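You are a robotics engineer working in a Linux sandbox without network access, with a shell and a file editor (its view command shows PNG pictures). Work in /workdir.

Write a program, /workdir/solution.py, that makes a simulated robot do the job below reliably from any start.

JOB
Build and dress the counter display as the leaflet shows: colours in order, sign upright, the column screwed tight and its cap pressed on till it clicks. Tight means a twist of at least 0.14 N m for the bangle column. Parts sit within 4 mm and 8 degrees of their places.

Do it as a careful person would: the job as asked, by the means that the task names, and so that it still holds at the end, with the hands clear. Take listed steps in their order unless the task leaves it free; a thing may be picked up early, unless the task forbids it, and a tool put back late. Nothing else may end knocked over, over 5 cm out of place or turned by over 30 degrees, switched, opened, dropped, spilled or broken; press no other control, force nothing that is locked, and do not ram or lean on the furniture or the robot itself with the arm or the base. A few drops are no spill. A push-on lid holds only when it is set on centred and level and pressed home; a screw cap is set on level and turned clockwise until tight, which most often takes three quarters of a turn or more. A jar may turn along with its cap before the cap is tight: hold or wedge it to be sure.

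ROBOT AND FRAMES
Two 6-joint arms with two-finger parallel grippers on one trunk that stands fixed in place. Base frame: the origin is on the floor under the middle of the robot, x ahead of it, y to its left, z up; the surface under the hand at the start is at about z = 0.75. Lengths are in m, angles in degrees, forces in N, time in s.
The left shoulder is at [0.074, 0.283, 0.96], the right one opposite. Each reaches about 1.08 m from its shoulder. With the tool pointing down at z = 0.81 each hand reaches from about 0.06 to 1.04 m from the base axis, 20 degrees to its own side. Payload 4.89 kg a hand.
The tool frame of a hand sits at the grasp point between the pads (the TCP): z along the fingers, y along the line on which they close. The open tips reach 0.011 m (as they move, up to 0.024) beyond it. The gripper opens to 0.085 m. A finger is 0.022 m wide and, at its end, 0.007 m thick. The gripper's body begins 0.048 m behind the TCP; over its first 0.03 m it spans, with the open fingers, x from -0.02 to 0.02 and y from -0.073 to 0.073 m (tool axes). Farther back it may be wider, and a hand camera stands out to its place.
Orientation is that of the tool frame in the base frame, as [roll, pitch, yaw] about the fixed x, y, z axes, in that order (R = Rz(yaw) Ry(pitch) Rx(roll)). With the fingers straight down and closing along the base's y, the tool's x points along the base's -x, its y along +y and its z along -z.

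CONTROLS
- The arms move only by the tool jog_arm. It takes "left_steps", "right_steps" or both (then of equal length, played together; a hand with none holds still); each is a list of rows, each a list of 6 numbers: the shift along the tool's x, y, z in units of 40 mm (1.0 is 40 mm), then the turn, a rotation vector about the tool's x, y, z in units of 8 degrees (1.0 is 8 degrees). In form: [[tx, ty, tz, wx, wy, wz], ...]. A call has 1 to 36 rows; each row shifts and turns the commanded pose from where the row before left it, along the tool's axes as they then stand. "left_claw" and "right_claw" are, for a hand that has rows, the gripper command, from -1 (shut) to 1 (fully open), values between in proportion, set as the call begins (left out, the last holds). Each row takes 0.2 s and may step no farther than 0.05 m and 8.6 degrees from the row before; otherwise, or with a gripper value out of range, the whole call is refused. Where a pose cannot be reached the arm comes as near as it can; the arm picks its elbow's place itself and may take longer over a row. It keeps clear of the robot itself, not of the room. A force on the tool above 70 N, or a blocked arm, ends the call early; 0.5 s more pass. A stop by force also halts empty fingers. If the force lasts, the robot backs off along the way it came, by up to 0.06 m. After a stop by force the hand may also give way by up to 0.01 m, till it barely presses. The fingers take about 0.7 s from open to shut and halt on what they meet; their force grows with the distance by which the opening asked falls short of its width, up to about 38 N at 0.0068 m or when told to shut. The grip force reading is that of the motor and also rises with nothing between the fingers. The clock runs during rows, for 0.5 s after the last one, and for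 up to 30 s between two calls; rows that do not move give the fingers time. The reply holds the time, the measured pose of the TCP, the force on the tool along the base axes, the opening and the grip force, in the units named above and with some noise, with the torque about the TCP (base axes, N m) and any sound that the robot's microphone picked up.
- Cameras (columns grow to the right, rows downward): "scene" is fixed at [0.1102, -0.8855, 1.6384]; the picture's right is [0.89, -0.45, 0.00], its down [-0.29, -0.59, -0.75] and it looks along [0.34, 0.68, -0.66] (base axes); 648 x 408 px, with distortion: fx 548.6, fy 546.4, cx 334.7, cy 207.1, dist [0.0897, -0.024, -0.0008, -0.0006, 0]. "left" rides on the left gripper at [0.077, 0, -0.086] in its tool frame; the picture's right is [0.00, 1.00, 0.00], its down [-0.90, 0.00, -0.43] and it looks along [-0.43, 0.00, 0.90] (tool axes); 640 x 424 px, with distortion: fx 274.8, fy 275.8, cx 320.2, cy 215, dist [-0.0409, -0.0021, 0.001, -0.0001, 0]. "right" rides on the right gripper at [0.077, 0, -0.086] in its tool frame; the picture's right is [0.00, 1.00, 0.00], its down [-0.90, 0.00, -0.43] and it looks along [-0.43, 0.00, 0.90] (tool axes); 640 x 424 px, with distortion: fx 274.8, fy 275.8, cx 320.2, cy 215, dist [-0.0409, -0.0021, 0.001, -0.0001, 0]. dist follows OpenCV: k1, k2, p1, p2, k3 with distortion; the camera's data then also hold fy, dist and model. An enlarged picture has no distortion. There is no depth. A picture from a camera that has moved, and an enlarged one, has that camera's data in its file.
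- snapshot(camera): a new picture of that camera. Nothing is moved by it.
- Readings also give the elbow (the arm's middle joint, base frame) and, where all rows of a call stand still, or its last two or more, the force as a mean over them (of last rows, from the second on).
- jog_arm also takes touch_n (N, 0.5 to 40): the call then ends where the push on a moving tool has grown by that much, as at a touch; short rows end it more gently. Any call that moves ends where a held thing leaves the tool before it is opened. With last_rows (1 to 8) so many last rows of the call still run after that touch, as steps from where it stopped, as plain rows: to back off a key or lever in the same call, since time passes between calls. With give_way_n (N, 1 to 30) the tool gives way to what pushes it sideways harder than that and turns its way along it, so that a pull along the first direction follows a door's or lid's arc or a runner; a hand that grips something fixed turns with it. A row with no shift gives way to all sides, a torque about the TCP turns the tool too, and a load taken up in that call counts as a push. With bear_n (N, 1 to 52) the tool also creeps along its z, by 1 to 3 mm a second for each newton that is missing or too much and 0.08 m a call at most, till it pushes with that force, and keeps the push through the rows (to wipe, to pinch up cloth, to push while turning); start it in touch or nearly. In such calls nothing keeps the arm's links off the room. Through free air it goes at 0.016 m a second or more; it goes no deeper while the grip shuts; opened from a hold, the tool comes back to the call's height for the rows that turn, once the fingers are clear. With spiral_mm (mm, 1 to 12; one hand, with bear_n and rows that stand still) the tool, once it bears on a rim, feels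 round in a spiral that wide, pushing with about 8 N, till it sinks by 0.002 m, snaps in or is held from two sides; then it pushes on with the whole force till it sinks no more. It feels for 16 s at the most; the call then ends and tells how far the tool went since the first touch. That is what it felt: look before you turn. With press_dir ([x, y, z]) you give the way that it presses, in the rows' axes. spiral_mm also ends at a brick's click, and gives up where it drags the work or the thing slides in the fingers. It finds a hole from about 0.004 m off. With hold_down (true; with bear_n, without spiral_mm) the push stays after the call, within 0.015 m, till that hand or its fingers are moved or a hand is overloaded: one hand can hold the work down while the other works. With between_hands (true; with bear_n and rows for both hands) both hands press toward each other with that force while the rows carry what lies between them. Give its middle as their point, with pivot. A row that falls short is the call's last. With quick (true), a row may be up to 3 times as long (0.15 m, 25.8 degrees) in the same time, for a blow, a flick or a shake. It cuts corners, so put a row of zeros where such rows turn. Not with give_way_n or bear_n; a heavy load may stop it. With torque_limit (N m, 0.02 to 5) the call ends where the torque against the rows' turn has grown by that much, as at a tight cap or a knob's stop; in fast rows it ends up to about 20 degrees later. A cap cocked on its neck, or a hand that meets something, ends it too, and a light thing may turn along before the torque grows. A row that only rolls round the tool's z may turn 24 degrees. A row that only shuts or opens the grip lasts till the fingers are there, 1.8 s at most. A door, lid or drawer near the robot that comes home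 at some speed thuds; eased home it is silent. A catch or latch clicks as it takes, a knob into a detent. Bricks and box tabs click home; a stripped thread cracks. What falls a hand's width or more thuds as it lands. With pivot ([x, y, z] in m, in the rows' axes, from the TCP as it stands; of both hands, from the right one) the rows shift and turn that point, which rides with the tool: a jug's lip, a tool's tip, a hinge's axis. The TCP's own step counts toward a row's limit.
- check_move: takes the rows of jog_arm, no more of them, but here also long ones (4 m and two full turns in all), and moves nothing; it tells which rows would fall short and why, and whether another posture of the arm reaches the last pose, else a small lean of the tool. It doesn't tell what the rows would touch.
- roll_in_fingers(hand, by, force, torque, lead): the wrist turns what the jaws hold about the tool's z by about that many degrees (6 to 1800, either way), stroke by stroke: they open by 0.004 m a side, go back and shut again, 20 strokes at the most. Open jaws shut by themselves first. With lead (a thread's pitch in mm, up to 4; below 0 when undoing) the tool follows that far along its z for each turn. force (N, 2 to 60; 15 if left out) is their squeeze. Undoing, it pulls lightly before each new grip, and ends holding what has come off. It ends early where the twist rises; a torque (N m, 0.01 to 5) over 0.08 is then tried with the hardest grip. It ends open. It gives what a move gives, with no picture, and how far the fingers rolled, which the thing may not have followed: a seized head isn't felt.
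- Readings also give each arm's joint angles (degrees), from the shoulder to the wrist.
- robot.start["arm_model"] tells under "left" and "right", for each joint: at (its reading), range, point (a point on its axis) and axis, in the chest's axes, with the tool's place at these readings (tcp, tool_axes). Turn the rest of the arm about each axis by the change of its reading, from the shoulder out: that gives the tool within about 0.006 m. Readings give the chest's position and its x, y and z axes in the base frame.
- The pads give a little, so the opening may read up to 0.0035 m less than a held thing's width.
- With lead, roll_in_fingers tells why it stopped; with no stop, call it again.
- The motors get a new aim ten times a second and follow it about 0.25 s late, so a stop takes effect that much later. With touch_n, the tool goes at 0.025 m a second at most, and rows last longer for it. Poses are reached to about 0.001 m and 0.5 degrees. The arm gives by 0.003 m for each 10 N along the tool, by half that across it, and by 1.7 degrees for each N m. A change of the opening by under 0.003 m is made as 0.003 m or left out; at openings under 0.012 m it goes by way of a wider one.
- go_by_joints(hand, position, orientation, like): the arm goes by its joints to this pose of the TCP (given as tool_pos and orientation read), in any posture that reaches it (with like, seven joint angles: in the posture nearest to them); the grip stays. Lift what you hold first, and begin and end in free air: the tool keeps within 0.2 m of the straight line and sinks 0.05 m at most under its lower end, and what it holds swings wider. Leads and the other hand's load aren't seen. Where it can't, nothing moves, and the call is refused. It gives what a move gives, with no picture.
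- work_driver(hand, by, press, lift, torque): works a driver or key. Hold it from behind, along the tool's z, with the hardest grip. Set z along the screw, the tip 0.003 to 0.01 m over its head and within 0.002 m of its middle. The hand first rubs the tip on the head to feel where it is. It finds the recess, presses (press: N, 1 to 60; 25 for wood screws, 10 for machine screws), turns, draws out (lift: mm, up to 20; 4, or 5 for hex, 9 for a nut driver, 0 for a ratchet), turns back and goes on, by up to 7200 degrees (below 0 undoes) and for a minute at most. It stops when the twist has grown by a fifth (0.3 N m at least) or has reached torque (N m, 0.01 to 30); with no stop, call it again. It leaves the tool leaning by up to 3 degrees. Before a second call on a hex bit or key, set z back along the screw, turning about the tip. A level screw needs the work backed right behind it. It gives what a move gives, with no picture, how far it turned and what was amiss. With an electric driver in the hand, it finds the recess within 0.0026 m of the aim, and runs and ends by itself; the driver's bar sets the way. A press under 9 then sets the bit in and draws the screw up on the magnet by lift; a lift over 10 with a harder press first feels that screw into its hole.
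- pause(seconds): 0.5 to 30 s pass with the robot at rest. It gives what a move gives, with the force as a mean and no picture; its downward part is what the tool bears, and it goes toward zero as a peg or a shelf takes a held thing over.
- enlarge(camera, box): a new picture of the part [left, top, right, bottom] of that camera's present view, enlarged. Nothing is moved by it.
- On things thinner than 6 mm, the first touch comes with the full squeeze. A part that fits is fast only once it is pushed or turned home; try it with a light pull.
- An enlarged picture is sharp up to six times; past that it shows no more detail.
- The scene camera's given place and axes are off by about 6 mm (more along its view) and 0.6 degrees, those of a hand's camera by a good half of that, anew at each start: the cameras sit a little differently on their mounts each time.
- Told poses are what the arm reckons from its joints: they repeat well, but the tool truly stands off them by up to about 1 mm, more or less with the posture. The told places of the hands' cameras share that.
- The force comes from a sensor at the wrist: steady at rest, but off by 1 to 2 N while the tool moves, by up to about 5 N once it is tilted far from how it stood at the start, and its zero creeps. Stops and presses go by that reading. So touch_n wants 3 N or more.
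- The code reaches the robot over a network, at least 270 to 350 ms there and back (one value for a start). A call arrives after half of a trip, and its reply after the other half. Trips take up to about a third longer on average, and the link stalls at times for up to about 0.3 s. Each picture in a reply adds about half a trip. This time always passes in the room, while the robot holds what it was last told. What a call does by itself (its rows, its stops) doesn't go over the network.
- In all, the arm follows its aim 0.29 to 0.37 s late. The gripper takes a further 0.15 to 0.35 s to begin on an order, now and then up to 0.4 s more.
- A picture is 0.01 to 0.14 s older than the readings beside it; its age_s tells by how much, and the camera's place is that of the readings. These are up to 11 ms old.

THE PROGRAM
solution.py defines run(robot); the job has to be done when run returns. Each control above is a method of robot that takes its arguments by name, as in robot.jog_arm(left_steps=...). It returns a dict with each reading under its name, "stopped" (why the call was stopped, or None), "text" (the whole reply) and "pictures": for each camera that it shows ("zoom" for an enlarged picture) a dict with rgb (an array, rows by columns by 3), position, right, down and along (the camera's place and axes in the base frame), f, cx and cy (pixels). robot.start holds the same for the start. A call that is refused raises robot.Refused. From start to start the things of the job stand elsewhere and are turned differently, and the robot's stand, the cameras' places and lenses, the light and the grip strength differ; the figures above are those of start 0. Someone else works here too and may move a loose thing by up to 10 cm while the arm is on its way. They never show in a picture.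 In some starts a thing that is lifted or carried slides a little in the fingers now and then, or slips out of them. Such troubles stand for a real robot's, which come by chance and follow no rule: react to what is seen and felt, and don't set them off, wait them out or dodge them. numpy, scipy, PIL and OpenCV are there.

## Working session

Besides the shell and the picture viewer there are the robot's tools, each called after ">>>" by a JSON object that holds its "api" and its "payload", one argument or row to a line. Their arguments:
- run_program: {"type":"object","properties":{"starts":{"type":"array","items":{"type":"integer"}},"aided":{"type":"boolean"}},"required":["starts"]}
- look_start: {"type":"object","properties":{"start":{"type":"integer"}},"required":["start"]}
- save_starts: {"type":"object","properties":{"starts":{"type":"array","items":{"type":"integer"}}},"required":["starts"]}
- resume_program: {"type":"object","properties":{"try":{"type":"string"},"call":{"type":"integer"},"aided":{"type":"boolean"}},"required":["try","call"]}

Start 0 reads:
time_s: 0.0
left_tool_pos: [0.544, 0.3355, 1.0126]
left_orientation: [180.0, -0.1, -180.0]
left_force: [0.0, 0.0, 0.0]
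left_moment: [0.0, 0.0, 0.0]
left_opening: 0.0851
left_gripper_force: 0.1
left_joint angles: [-5.9, 0.4, 0.0, 109.0, 109.3, 90.0, -6.0]
left_elbow: [0.0639, 0.4132, 1.385]
right_tool_pos: [0.6308, -0.1417, 1.0654]
right_orientation: [180.0, 0.0, 180.0]
right_force: [0.0, 0.0, 0.0]
right_moment: [0.0, 0.0, 0.0]
right_opening: 0.0851
right_gripper_force: 0.0
right_joint angles: [13.8, 18.2, 0.0, 80.1, 98.3, 90.0, 13.8]
right_elbow: [0.1871, -0.3819, 1.364]
chest position: [0.0, 0.0002, 0.96]
chest axes: [[1.0, 0.0, 0.0], [0.0, 1.0, 0.0], [0.0, 0.0, 1.0]]
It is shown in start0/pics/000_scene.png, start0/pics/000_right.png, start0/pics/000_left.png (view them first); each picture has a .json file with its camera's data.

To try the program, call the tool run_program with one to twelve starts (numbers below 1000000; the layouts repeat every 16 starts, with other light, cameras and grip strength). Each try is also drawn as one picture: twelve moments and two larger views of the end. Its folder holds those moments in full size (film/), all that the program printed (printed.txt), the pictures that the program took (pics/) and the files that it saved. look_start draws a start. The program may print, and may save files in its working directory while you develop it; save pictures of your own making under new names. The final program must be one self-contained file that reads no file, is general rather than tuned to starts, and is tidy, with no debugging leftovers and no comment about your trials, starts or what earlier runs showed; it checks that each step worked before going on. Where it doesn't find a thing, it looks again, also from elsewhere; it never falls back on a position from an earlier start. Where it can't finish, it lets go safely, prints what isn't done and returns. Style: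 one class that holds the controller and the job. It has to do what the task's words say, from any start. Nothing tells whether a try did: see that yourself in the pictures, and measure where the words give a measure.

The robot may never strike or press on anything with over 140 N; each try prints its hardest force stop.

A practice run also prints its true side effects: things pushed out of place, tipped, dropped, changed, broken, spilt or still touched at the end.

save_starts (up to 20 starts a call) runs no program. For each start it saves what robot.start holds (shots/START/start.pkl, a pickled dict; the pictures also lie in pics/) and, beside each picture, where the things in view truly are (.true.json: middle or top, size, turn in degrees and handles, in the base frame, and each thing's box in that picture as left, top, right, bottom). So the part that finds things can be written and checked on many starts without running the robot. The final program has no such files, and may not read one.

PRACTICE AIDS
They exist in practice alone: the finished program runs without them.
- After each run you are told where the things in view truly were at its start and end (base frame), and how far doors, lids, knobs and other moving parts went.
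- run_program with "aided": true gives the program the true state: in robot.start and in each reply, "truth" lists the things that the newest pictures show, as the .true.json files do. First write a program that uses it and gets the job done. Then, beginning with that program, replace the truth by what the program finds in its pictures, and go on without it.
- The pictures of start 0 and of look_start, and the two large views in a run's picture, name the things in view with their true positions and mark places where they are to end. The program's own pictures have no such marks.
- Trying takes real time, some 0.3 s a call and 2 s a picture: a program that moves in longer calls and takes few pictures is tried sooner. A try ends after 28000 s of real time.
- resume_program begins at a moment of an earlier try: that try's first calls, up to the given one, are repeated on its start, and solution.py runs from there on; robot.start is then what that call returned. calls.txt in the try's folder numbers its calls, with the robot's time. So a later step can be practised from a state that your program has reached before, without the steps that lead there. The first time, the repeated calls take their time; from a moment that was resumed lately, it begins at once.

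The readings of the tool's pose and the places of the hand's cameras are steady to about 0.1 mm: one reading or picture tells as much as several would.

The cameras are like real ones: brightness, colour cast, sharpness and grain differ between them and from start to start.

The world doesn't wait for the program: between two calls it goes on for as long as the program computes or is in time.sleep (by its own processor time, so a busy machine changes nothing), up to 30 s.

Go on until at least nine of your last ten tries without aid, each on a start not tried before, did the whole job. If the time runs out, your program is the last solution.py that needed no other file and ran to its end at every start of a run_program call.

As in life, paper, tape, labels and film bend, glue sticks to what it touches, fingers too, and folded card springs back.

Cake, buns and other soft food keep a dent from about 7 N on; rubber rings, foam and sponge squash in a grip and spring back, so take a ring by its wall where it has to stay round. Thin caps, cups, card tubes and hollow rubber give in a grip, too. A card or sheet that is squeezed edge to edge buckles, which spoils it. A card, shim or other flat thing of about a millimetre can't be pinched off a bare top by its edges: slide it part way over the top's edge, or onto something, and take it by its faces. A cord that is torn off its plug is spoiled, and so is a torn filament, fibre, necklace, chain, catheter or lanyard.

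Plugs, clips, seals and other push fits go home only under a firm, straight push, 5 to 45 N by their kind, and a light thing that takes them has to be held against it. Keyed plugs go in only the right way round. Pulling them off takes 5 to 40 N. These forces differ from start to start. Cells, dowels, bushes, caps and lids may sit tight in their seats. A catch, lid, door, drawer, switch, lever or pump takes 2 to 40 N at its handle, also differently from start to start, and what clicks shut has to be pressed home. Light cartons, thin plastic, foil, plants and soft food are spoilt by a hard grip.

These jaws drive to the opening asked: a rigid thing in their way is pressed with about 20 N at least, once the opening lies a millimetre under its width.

```bash
cd /workdir; ls -laR . | head -50; for f in start0/pics/*.json; do echo $f; cat $f; echo; done; nproc; python3 --version
```

```text
.:
total 16
drwxr-xr-x  4 agent agent 4096 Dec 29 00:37 .
drwxr-xr-x 22 root  root  4096 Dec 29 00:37 ..
drwxr-xr-x  2 agent agent 4096 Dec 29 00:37 pics
drwxr-xr-x  3 agent agent 4096 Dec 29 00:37 start0

./pics:
total 8
drwxr-xr-x 2 agent agent 4096 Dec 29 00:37 .
drwxr-xr-x 4 agent agent 4096 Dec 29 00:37 ..

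./start0:
total 12
drwxr-xr-x 3 agent agent 4096 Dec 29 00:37 .
drwxr-xr-x 4 agent agent 4096 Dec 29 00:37 ..
drwxr-xr-x 2 agent agent 4096 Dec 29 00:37 pics

./start0/pics:
total 1192
drwxr-xr-x 2 agent agent   4096 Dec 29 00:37 .
drwxr-xr-x 3 agent agent   4096 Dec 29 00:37 ..
-rw-r--r-- 1 agent agent    276 Jan  1  1970 000_left.json
-rw-r--r-- 1 agent agent 393453 Jan  1  1970 000_left.png
-rw-r--r-- 1 agent agent    275 Jan  1  1970 000_right.json
-rw-r--r-- 1 agent agent 372246 Jan  1  1970 000_right.png
-rw-r--r-- 1 agent agent    278 Jan  1  1970 000_scene.json
-rw-r--r-- 1 agent agent 426578 Jan  1  1970 000_scene.png
start0/pics/000_left.json
{"position": [0.4671, 0.3356, 1.0987], "right": [0.0006, 1.0, -0.0003], "down": [0.9025, -0.0004, 0.4306], "along": [0.4306, -0.0005, -0.9025], "f": 274.8, "cx": 320.2, "cy": 215.0, "fy": 275.8, "dist": [-0.0409, -0.0021, 0.001, -0.0001, 0], "model": "radial", "age_s": 0.067}
start0/pics/000_right.json
{"position": [0.5533, -0.1413, 1.1516], "right": [-0.0004, 1.0, 0.0004], "down": [0.9018, 0.0002, 0.4324], "along": [0.4324, 0.0004, -0.9018], "f": 274.8, "cx": 320.2, "cy": 215.0, "fy": 275.8, "dist": [-0.0409, -0.0021, 0.001, -0.0001, 0], "model": "radial", "age_s": 0.095}
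start0/pics/000_scene.json
{"position": [0.1102, -0.8855, 1.6384], "right": [0.8948, -0.4464, 0.0], "down": [-0.2929, -0.5872, -0.7546], "along": [0.3369, 0.6753, -0.6562], "f": 548.6, "cx": 334.7, "cy": 207.1, "fy": 546.4, "dist": [0.0897, -0.024, -0.0008, -0.0006, 0], "model": "radial", "age_s": 0.095}
2
Python 3.13.15
```

View /workdir/start0/pics/000_scene.png

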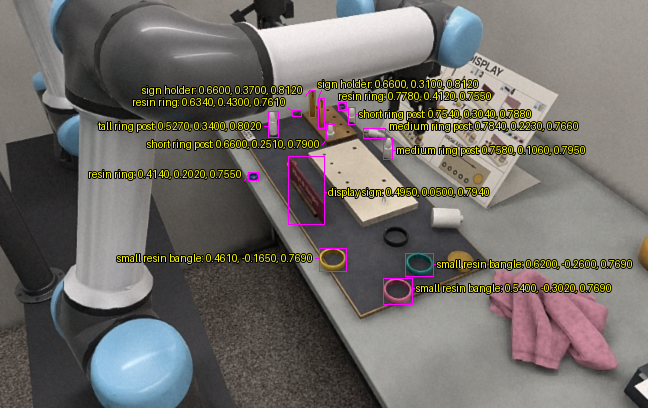

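View /workdir/start0/pics/000_right.png

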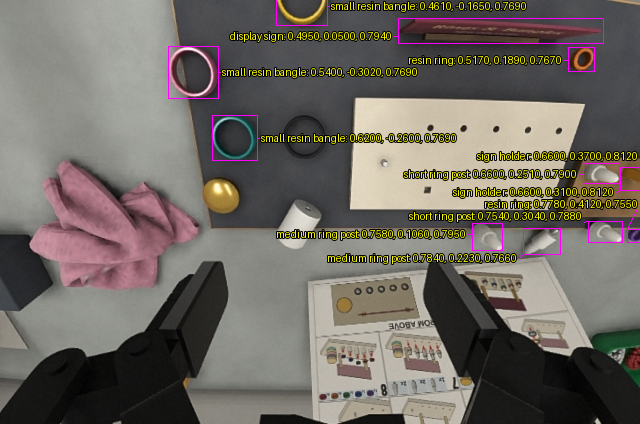

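View /workdir/start0/pics/000_left.png

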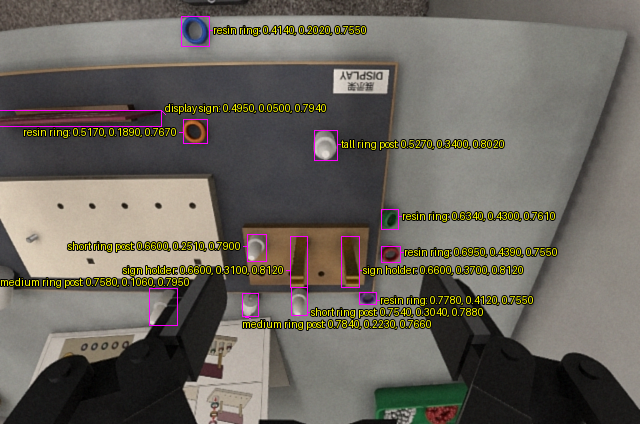

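>>> {"api": "save_starts", "payload": {
  "starts": [0,1,2,3,4,5,6,7,8,9,10,11,12,13,14,15]
}}

```text
shots/0: start.pkl, pics/000_scene.true.json, pics/000_right.true.json, pics/000_left.true.json
shots/1: start.pkl, pics/000_scene.true.json, pics/000_right.true.json, pics/000_left.true.json
shots/2: start.pkl, pics/000_scene.true.json, pics/000_right.true.json, pics/000_left.true.json
shots/3: start.pkl, pics/000_scene.true.json, pics/000_right.true.json, pics/000_left.true.json
shots/4: start.pkl, pics/000_scene.true.json, pics/000_right.true.json, pics/000_left.true.json
shots/5: start.pkl, pics/000_scene.true.json, pics/000_right.true.json, pics/000_left.true.json
shots/6: start.pkl, pics/000_scene.true.json, pics/000_right.true.json, pics/000_left.true.json
shots/7: start.pkl, pics/000_scene.true.json, pics/000_right.true.json, pics/000_left.true.json
shots/8: start.pkl, pics/000_scene.true.json, pics/000_right.true.json, pics/000_left.true.json
shots/9: start.pkl, pics/000_scene.true.json, pics/000_right.true.json, pics/000_left.true.json
shots/10: start.pkl, pics/000_scene.true.json, pics/000_right.true.json, pics/000_left.true.json
shots/11: start.pkl, pics/000_scene.true.json, pics/000_right.true.json, pics/000_left.true.json
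shots/12: start.pkl, pics/000_scene.true.json, pics/000_right.true.json, pics/000_left.true.json
shots/13: start.pkl, pics/000_scene.true.json, pics/000_right.true.json, pics/000_left.true.json
shots/14: start.pkl, pics/000_scene.true.json, pics/000_right.true.json, pics/000_left.true.json
shots/15: start.pkl, pics/000_scene.true.json, pics/000_right.true.json, pics/000_left.true.json
```

```bash
cd /workdir; ls -R shots/0; for c in scene left right; do echo $c; cat shots/0/pics/000_$c.true.json; echo; done; python3 -c "
import pickle
d=pickle.load(open('shots/0/start.pkl','rb'))
for k,v in d.items():
    if k=='pictures':
        for c,p in v.items(): print(c,{kk:(vv if kk!='rgb' else vv.shape) for kk,vv in p.items()})
    else: print(k,repr(v))
"
```

```text
shots/0:
pics
start.pkl

shots/0/pics:
000_left.json
000_left.png
000_left.true.json
000_right.json
000_right.png
000_right.true.json
000_scene.json
000_scene.png
000_scene.true.json
scene
{"time_s": 0.0, "things": [{"name": "short ring post", "centre": [0.754, 0.304, 0.788], "size": [0.023, 0.023, 0.052], "yaw": 121.0, "tilt": 0, "foot_top_z": [0.762, 0.814], "box": [348, 107, 355, 124]}, {"name": "resin ring", "centre": [0.695, 0.439, 0.755], "size": [0.026, 0.025, 0.01], "yaw": 180.0, "tilt": 0, "foot_top_z": [0.75, 0.76]}, {"name": "medium ring post", "centre": [0.784, 0.223, 0.766], "size": [0.023, 0.023, 0.066], "yaw": 24.0, "tilt": 112, "foot_top_z": [0.741, 0.792], "box": [363, 128, 385, 138]}, {"name": "resin ring", "centre": [0.517, 0.189, 0.767], "size": [0.026, 0.025, 0.01], "yaw": -147.0, "tilt": 0, "foot_top_z": [0.762, 0.772]}, {"name": "tall ring post", "centre": [0.527, 0.34, 0.802], "size": [0.023, 0.023, 0.08], "yaw": -154.0, "tilt": 0, "foot_top_z": [0.762, 0.842], "box": [268, 111, 278, 137]},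 {"name": "resin ring", "centre": [0.634, 0.43, 0.761], "size": [0.026, 0.025, 0.01], "yaw": 22.0, "tilt": 34, "foot_top_z": [0.748, 0.775], "box": [292, 110, 301, 116]}, {"name": "medium ring post", "centre": [0.758, 0.106, 0.795], "size": [0.023, 0.023, 0.066], "yaw": -136.0, "tilt": 0, "foot_top_z": [0.762, 0.828], "box": [383, 137, 392, 159]}, {"name": "resin ring", "centre": [0.414, 0.202, 0.755], "size": [0.026, 0.025, 0.01], "yaw": -85.0, "tilt": 180, "foot_top_z": [0.75, 0.76], "box": [248, 172, 258, 180]}, {"name": "short ring post", "centre": [0.66, 0.251, 0.79], "size": [0.023, 0.023, 0.052], "yaw": -90.0, "tilt": 0, "foot_top_z": [0.764, 0.816], "box": [326, 124, 335, 139]}, {"name": "resin ring", "centre": [0.778, 0.412, 0.755], "size": [0.026, 0.025, 0.01], "yaw": -86.0, "tilt": 0, "foot_top_z": [0.75, 0.76], "box": [338, 102, 346, 110]}, {"name": "sign holder", "centre": [0.66, 0.37, 0.812], "size": [0.014, 0.014, 0.096], "yaw": -90.0, "tilt": 0, "foot_top_z": [0.764, 0.86], "box": [309, 90, 315, 117]}, {"name": "sign holder", "centre": [0.66, 0.31, 0.812], "size": [0.014, 0.014, 0.096], "yaw": -90.0, "tilt": 0, "foot_top_z": [0.764, 0.86], "box": [318, 98, 324, 128]}, {"name": "display sign", "centre": [0.495, 0.05, 0.794], "size": [0.2, 0.003, 0.065], "yaw": -90.0, "tilt": 0, "foot_top_z": [0.762, 0.827], "box": [288, 156, 324, 224]}, {"name": "small resin bangle", "centre": [0.62, -0.26, 0.769], "size": [0.057, 0.057, 0.014], "yaw": -90.0, "tilt": 0, "foot_top_z": [0.762, 0.776], "box": [405, 253, 433, 276]}, {"name": "small resin bangle", "centre": [0.461, -0.165, 0.769], "size": [0.057, 0.057, 0.014], "yaw": -129.0, "tilt": 0, "foot_top_z": [0.762, 0.776], "box": [319, 248, 346, 271]}, {"name": "small resin bangle", "centre": [0.54, -0.302, 0.769], "size":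 [0.057, 0.057, 0.014], "yaw": 76.0, "tilt": 0, "foot_top_z": [0.762, 0.776], "box": [383, 278, 412, 304]}]}
left
{"time_s": 0.0, "things": [{"name": "short ring post", "centre": [0.754, 0.304, 0.788], "size": [0.023, 0.023, 0.052], "yaw": 121.0, "tilt": 0, "foot_top_z": [0.762, 0.814], "box": [291, 287, 307, 315]}, {"name": "resin ring", "centre": [0.695, 0.439, 0.755], "size": [0.026, 0.025, 0.01], "yaw": 180.0, "tilt": 0, "foot_top_z": [0.75, 0.76], "box": [381, 246, 400, 262]}, {"name": "medium ring post", "centre": [0.784, 0.223, 0.766], "size": [0.023, 0.023, 0.066], "yaw": 24.0, "tilt": 112, "foot_top_z": [0.741, 0.792], "box": [242, 293, 258, 316]}, {"name": "resin ring", "centre": [0.517, 0.189, 0.767], "size": [0.026, 0.025, 0.01], "yaw": -147.0, "tilt": 0, "foot_top_z": [0.762, 0.772], "box": [183, 119, 207, 143]}, {"name": "tall ring post", "centre": [0.527, 0.34, 0.802], "size": [0.023, 0.023, 0.08], "yaw": -154.0, "tilt": 0, "foot_top_z": [0.762, 0.842], "box": [314, 130, 337, 160]}, {"name": "resin ring", "centre": [0.634, 0.43, 0.761], "size": [0.026, 0.025, 0.01], "yaw": 22.0, "tilt": 34, "foot_top_z": [0.748, 0.775], "box": [381, 209, 398, 229]}, {"name": "medium ring post", "centre": [0.758, 0.106, 0.795], "size": [0.023, 0.023, 0.066], "yaw": -136.0, "tilt": 0, "foot_top_z": [0.762, 0.828], "box": [149, 288, 177, 325]}, {"name": "resin ring", "centre": [0.414, 0.202, 0.755], "size": [0.026, 0.025, 0.01], "yaw": -85.0, "tilt": 180, "foot_top_z": [0.75, 0.76], "box": [181, 16, 209, 46]}, {"name": "short ring post", "centre": [0.66, 0.251, 0.79], "size": [0.023, 0.023, 0.052], "yaw": -90.0, "tilt": 0, "foot_top_z": [0.764, 0.816], "box": [247, 234, 266, 261]}, {"name": "resin ring", "centre": [0.778, 0.412, 0.755], "size": [0.026, 0.025, 0.01], "yaw": -86.0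, "tilt": 0, "foot_top_z": [0.75, 0.76], "box": [359, 292, 376, 304]}, {"name": "sign holder", "centre": [0.66, 0.37, 0.812], "size": [0.014, 0.014, 0.096], "yaw": -90.0, "tilt": 0, "foot_top_z": [0.764, 0.86], "box": [341, 236, 359, 287]}, {"name": "sign holder", "centre": [0.66, 0.31, 0.812], "size": [0.014, 0.014, 0.096], "yaw": -90.0, "tilt": 0, "foot_top_z": [0.764, 0.86], "box": [290, 236, 307, 287]}, {"name": "display sign", "centre": [0.495, 0.05, 0.794], "size": [0.2, 0.003, 0.065], "yaw": -90.0, "tilt": 0, "foot_top_z": [0.762, 0.827], "box": [-19, 110, 161, 126]}, {"name": "small resin bangle", "centre": [0.62, -0.26, 0.769], "size": [0.057, 0.057, 0.014], "yaw": -90.0, "tilt": 0, "foot_top_z": [0.762, 0.776]}, {"name": "small resin bangle", "centre": [0.461, -0.165, 0.769], "size": [0.057, 0.057, 0.014], "yaw": -129.0, "tilt": 0, "foot_top_z": [0.762, 0.776]}, {"name": "small resin bangle", "centre": [0.54, -0.302, 0.769], "size": [0.057, 0.057, 0.014], "yaw": 76.0, "tilt": 0, "foot_top_z": [0.762, 0.776]}]}
right
{"time_s": 0.0, "things": [{"name": "short ring post", "centre": [0.754, 0.304, 0.788], "size": [0.023, 0.023, 0.052], "yaw": 121.0, "tilt": 0, "foot_top_z": [0.762, 0.814], "box": [588, 221, 622, 242]}, {"name": "resin ring", "centre": [0.695, 0.439, 0.755], "size": [0.026, 0.025, 0.01], "yaw": 180.0, "tilt": 0, "foot_top_z": [0.75, 0.76]}, {"name": "medium ring post", "centre": [0.784, 0.223, 0.766], "size": [0.023, 0.023, 0.066], "yaw": 24.0, "tilt": 112, "foot_top_z": [0.741, 0.792], "box": [523, 228, 560, 254]}, {"name": "resin ring", "centre": [0.517, 0.189, 0.767], "size": [0.026, 0.025, 0.01], "yaw": -147.0, "tilt": 0, "foot_top_z": [0.762, 0.772], "box": [568, 47, 594, 71]}, {"name": "tall ring post", "centre": [0.527, 0.34, 0.802], "size":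 [0.023, 0.023, 0.08], "yaw": -154.0, "tilt": 0, "foot_top_z": [0.762, 0.842]}, {"name": "resin ring", "centre": [0.634, 0.43, 0.761], "size": [0.026, 0.025, 0.01], "yaw": 22.0, "tilt": 34, "foot_top_z": [0.748, 0.775]}, {"name": "medium ring post", "centre": [0.758, 0.106, 0.795], "size": [0.023, 0.023, 0.066], "yaw": -136.0, "tilt": 0, "foot_top_z": [0.762, 0.828], "box": [472, 223, 502, 250]}, {"name": "resin ring", "centre": [0.414, 0.202, 0.755], "size": [0.026, 0.025, 0.01], "yaw": -85.0, "tilt": 180, "foot_top_z": [0.75, 0.76]}, {"name": "short ring post", "centre": [0.66, 0.251, 0.79], "size": [0.023, 0.023, 0.052], "yaw": -90.0, "tilt": 0, "foot_top_z": [0.764, 0.816], "box": [583, 163, 619, 183]}, {"name": "resin ring", "centre": [0.778, 0.412, 0.755], "size": [0.026, 0.025, 0.01], "yaw": -86.0, "tilt": 0, "foot_top_z": [0.75, 0.76], "box": [627, 229, 645, 242]}, {"name": "sign holder", "centre": [0.66, 0.37, 0.812], "size": [0.014, 0.014, 0.096], "yaw": -90.0, "tilt": 0, "foot_top_z": [0.764, 0.86], "box": [655, 168, 661, 176]}, {"name": "sign holder", "centre": [0.66, 0.31, 0.812], "size": [0.014, 0.014, 0.096], "yaw": -90.0, "tilt": 0, "foot_top_z": [0.764, 0.86], "box": [620, 167, 661, 190]}, {"name": "display sign", "centre": [0.495, 0.05, 0.794], "size": [0.2, 0.003, 0.065], "yaw": -90.0, "tilt": 0, "foot_top_z": [0.762, 0.827], "box": [398, 18, 603, 43]}, {"name": "small resin bangle", "centre": [0.62, -0.26, 0.769], "size": [0.057, 0.057, 0.014], "yaw": -90.0, "tilt": 0, "foot_top_z": [0.762, 0.776], "box": [212, 115, 257, 160]}, {"name": "small resin bangle", "centre": [0.461, -0.165, 0.769], "size": [0.057, 0.057, 0.014], "yaw": -129.0, "tilt": 0, "foot_top_z": [0.762, 0.776], "box": [276, -22, 327, 25]}, {"name": "small resin bangle", "centre": [0.54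, -0.302, 0.769], "size": [0.057, 0.057, 0.014], "yaw": 76.0, "tilt": 0, "foot_top_z": [0.762, 0.776], "box": [168, 46, 218, 98]}]}
stopped None
text 'time_s: 0.0\nleft_tool_pos: [0.544, 0.3355, 1.0126]\nleft_orientation: [180.0, -0.1, -180.0]\nleft_force: [0.0, 0.0, 0.0]\nleft_moment: [0.0, 0.0, 0.0]\nleft_opening: 0.0851\nleft_gripper_force: 0.1\nleft_joint angles: [-5.9, 0.4, 0.0, 109.0, 109.3, 90.0, -6.0]\nleft_elbow: [0.0639, 0.4132, 1.385]\nright_tool_pos: [0.6308, -0.1417, 1.0654]\nright_orientation: [180.0, 0.0, 180.0]\nright_force: [0.0, 0.0, 0.0]\nright_moment: [0.0, 0.0, 0.0]\nright_opening: 0.0851\nright_gripper_force: 0.0\nright_joint angles: [13.8, 18.2, 0.0, 80.1, 98.3, 90.0, 13.8]\nright_elbow: [0.1871, -0.3819, 1.364]\nchest position: [0.0, 0.0002, 0.96]\nchest axes: [[1.0, 0.0, 0.0], [0.0, 1.0, 0.0], [0.0, 0.0, 1.0]]'
time_s 0.0
left_tool_pos [0.544, 0.3355, 1.0126]
left_orientation [180.0, -0.1, -180.0]
left_force [0.0, 0.0, 0.0]
left_moment [0.0, 0.0, 0.0]
left_opening 0.0851
left_gripper_force 0.1
left_joint angles [-5.9, 0.4, 0.0, 109.0, 109.3, 90.0, -6.0]
left_elbow [0.0639, 0.4132, 1.385]
right_tool_pos [0.6308, -0.1417, 1.0654]
right_orientation [180.0, 0.0, 180.0]
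right_force [0.0, 0.0, 0.0]
right_moment [0.0, 0.0, 0.0]
right_opening 0.0851
right_gripper_force 0.0
right_joint angles [13.8, 18.2, 0.0, 80.1, 98.3, 90.0, 13.8]
right_elbow [0.1871, -0.3819, 1.364]
chest position [0.0, 0.0002, 0.96]
chest axes [[1.0, 0.0, 0.0], [0.0, 1.0, 0.0], [0.0, 0.0, 1.0]]
scene {'position': array([ 0.1102, -0.8855,  1.6384]), 'right': array([ 0.8948, -0.4464,  0.    ]), 'down': array([-0.2929, -0.5872, -0.7546]), 'along': array([ 0.3369,  0.6753, -0.6562]), 'f': 548.6, 'cx': 334.7, 'cy': 207.1, 'fy': 546.4, 'dist': array([ 0.0897, -0.024 , -0.0008, -0.0006,  0.    ]), 'model': 'radial', 'age_s': 0.095, 'rgb': (408, 648, 3)}
right {'position': array([ 0.5533, -0.1413,  1.1516]), 'right': array([-4.e-04,  1.e+00,  4.e-04]), 'down': array([9.018e-01, 2.000e-04, 4.324e-01]), 'along': array([ 4.324e-01,  4.000e-04, -9.018e-01]), 'f': 274.8, 'cx': 320.2, 'cy': 215.0, 'fy': 275.8, 'dist': array([-0.0409, -0.0021,  0.001 , -0.0001,  0.    ]), 'model': 'radial', 'age_s': 0.095, 'rgb': (424, 640, 3)}
left {'position': array([0.4671, 0.3356, 1.0987]), 'right': array([ 6.e-04,  1.e+00, -3.e-04]), 'down': array([ 9.025e-01, -4.000e-04,  4.306e-01]), 'along': array([ 4.306e-01, -5.000e-04, -9.025e-01]), 'f': 274.8, 'cx': 320.2, 'cy': 215.0, 'fy': 275.8, 'dist': array([-0.0409, -0.0021,  0.001 , -0.0001,  0.    ]), 'model': 'radial', 'age_s': 0.067, 'rgb': (424, 640, 3)}
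arm_model {'left': {'at': [-5.93, 0.44, 0.0, 108.97, 109.33, 89.98, -5.97], 'range': [[-170.0, 170.0], [-95.0, 112.0], [0.0, 0.0], [2.0, 164.0], [-66.0, 273.0], [-170.0, 170.0], [-175.0, 175.0]], 'point': [[0.06, 0.42, 0.0], [0.0743, 0.2827, 0.0], [0.0743, 0.2827, 0.0], [0.064, 0.4134, 0.425], [0.4317, 0.4516, 0.2947], [0.4449, 0.3253, 0.2947], [0.5442, 0.3356, 0.1946]], 'axis': [[0.0, 0.0, -1.0], [-0.1034, 0.9946, 0.0], [0.0, 0.0, 0.0], [-0.1034, 0.9946, 0.0], [0.1034, -0.9946, 0.0], [0.9946, 0.1034, -0.0013], [0.0013, 0.0005, 1.0]], 'slides': [False, False, False, False, False, False, False], 'tcp': [0.544, 0.3355, 0.0525], 'tool_axes': [[-1.0, 0.0006, 0.0013], [0.0006, 1.0, -0.0005], [-0.0013, -0.0005, -1.0]]}, 'right': {'at': [13.8, 18.18, 0.0, 80.08, 98.28, 90.0, 13.79], 'range': [[-170.0, 170.0], [-95.0, 112.0], [0.0, 0.0], [2.0, 164.0], [-66.0, 273.0], [-170.0, 170.0], [-175.0, 175.0]], 'point': [[0.06, -0.42, 0.0], [0.0271, -0.286, 0.0], [0.0271, -0.286, 0.0], [0.1871, -0.3816, 0.4038], [0.5638, -0.289, 0.3475], [0.5335, -0.1657, 0.3475], [0.6307, -0.1418, 0.2475]], 'axis': [[0.0, 0.0, 1.0], [-0.2386, 0.9711, 0.0], [0.0, 0.0, 0.0], [-0.2386, 0.9711, 0.0], [0.2386, -0.9711, 0.0], [-0.9711, -0.2386, -0.0003], [0.0003, 0.0002, -1.0]], 'slides': [False, False, False, False, False, False, False], 'tcp': [0.6307, -0.1418, 0.1055], 'tool_axes': [[-1.0, -0.0002, -0.0003], [-0.0002, 1.0, 0.0002], [0.0003, 0.0002, -1.0]]}}
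```

```bash
cd /workdir; mkdir -p v; cat > mont.py <<'E'
import sys, cv2, numpy as np
def mont(files, out, cols=2, scale=1.0, label=True):
    ims=[cv2.imread(f) if isinstance(f,str) else f for f in files]
    h=max(i.shape[0] for i in ims); w=max(i.shape[1] for i in ims)
    rows=(len(ims)+cols-1)//cols
    M=np.zeros((rows*h,cols*w,3),np.uint8)
    for k,i in enumerate(ims):
        r,c=divmod(k,cols); M[r*h:r*h+i.shape[0],c*w:c*w+i.shape[1]]=i
        if label and isinstance(files[k],str): cv2.putText(M,files[k][-34:],(c*w+3,r*h+14),0,0.45,(0,255,255),1)
    if scale!=1: M=cv2.resize(M,None,fx=scale,fy=scale,interpolation=cv2.INTER_CUBIC if scale>1 else cv2.INTER_AREA)
    cv2.imwrite(out,M)
if __name__=='__main__':
    mont(sys.argv[4:],sys.argv[1],int(sys.argv[2]),float(sys.argv[3]))
E
python3 mont.py v/a.png 3 1 shots/{1,2,3}/pics/000_{scene,right,left}.png; python3 mont.py v/b.png 3 1 shots/{4,5,6}/pics/000_{scene,right,left}.png
```

```text
(no output)
```

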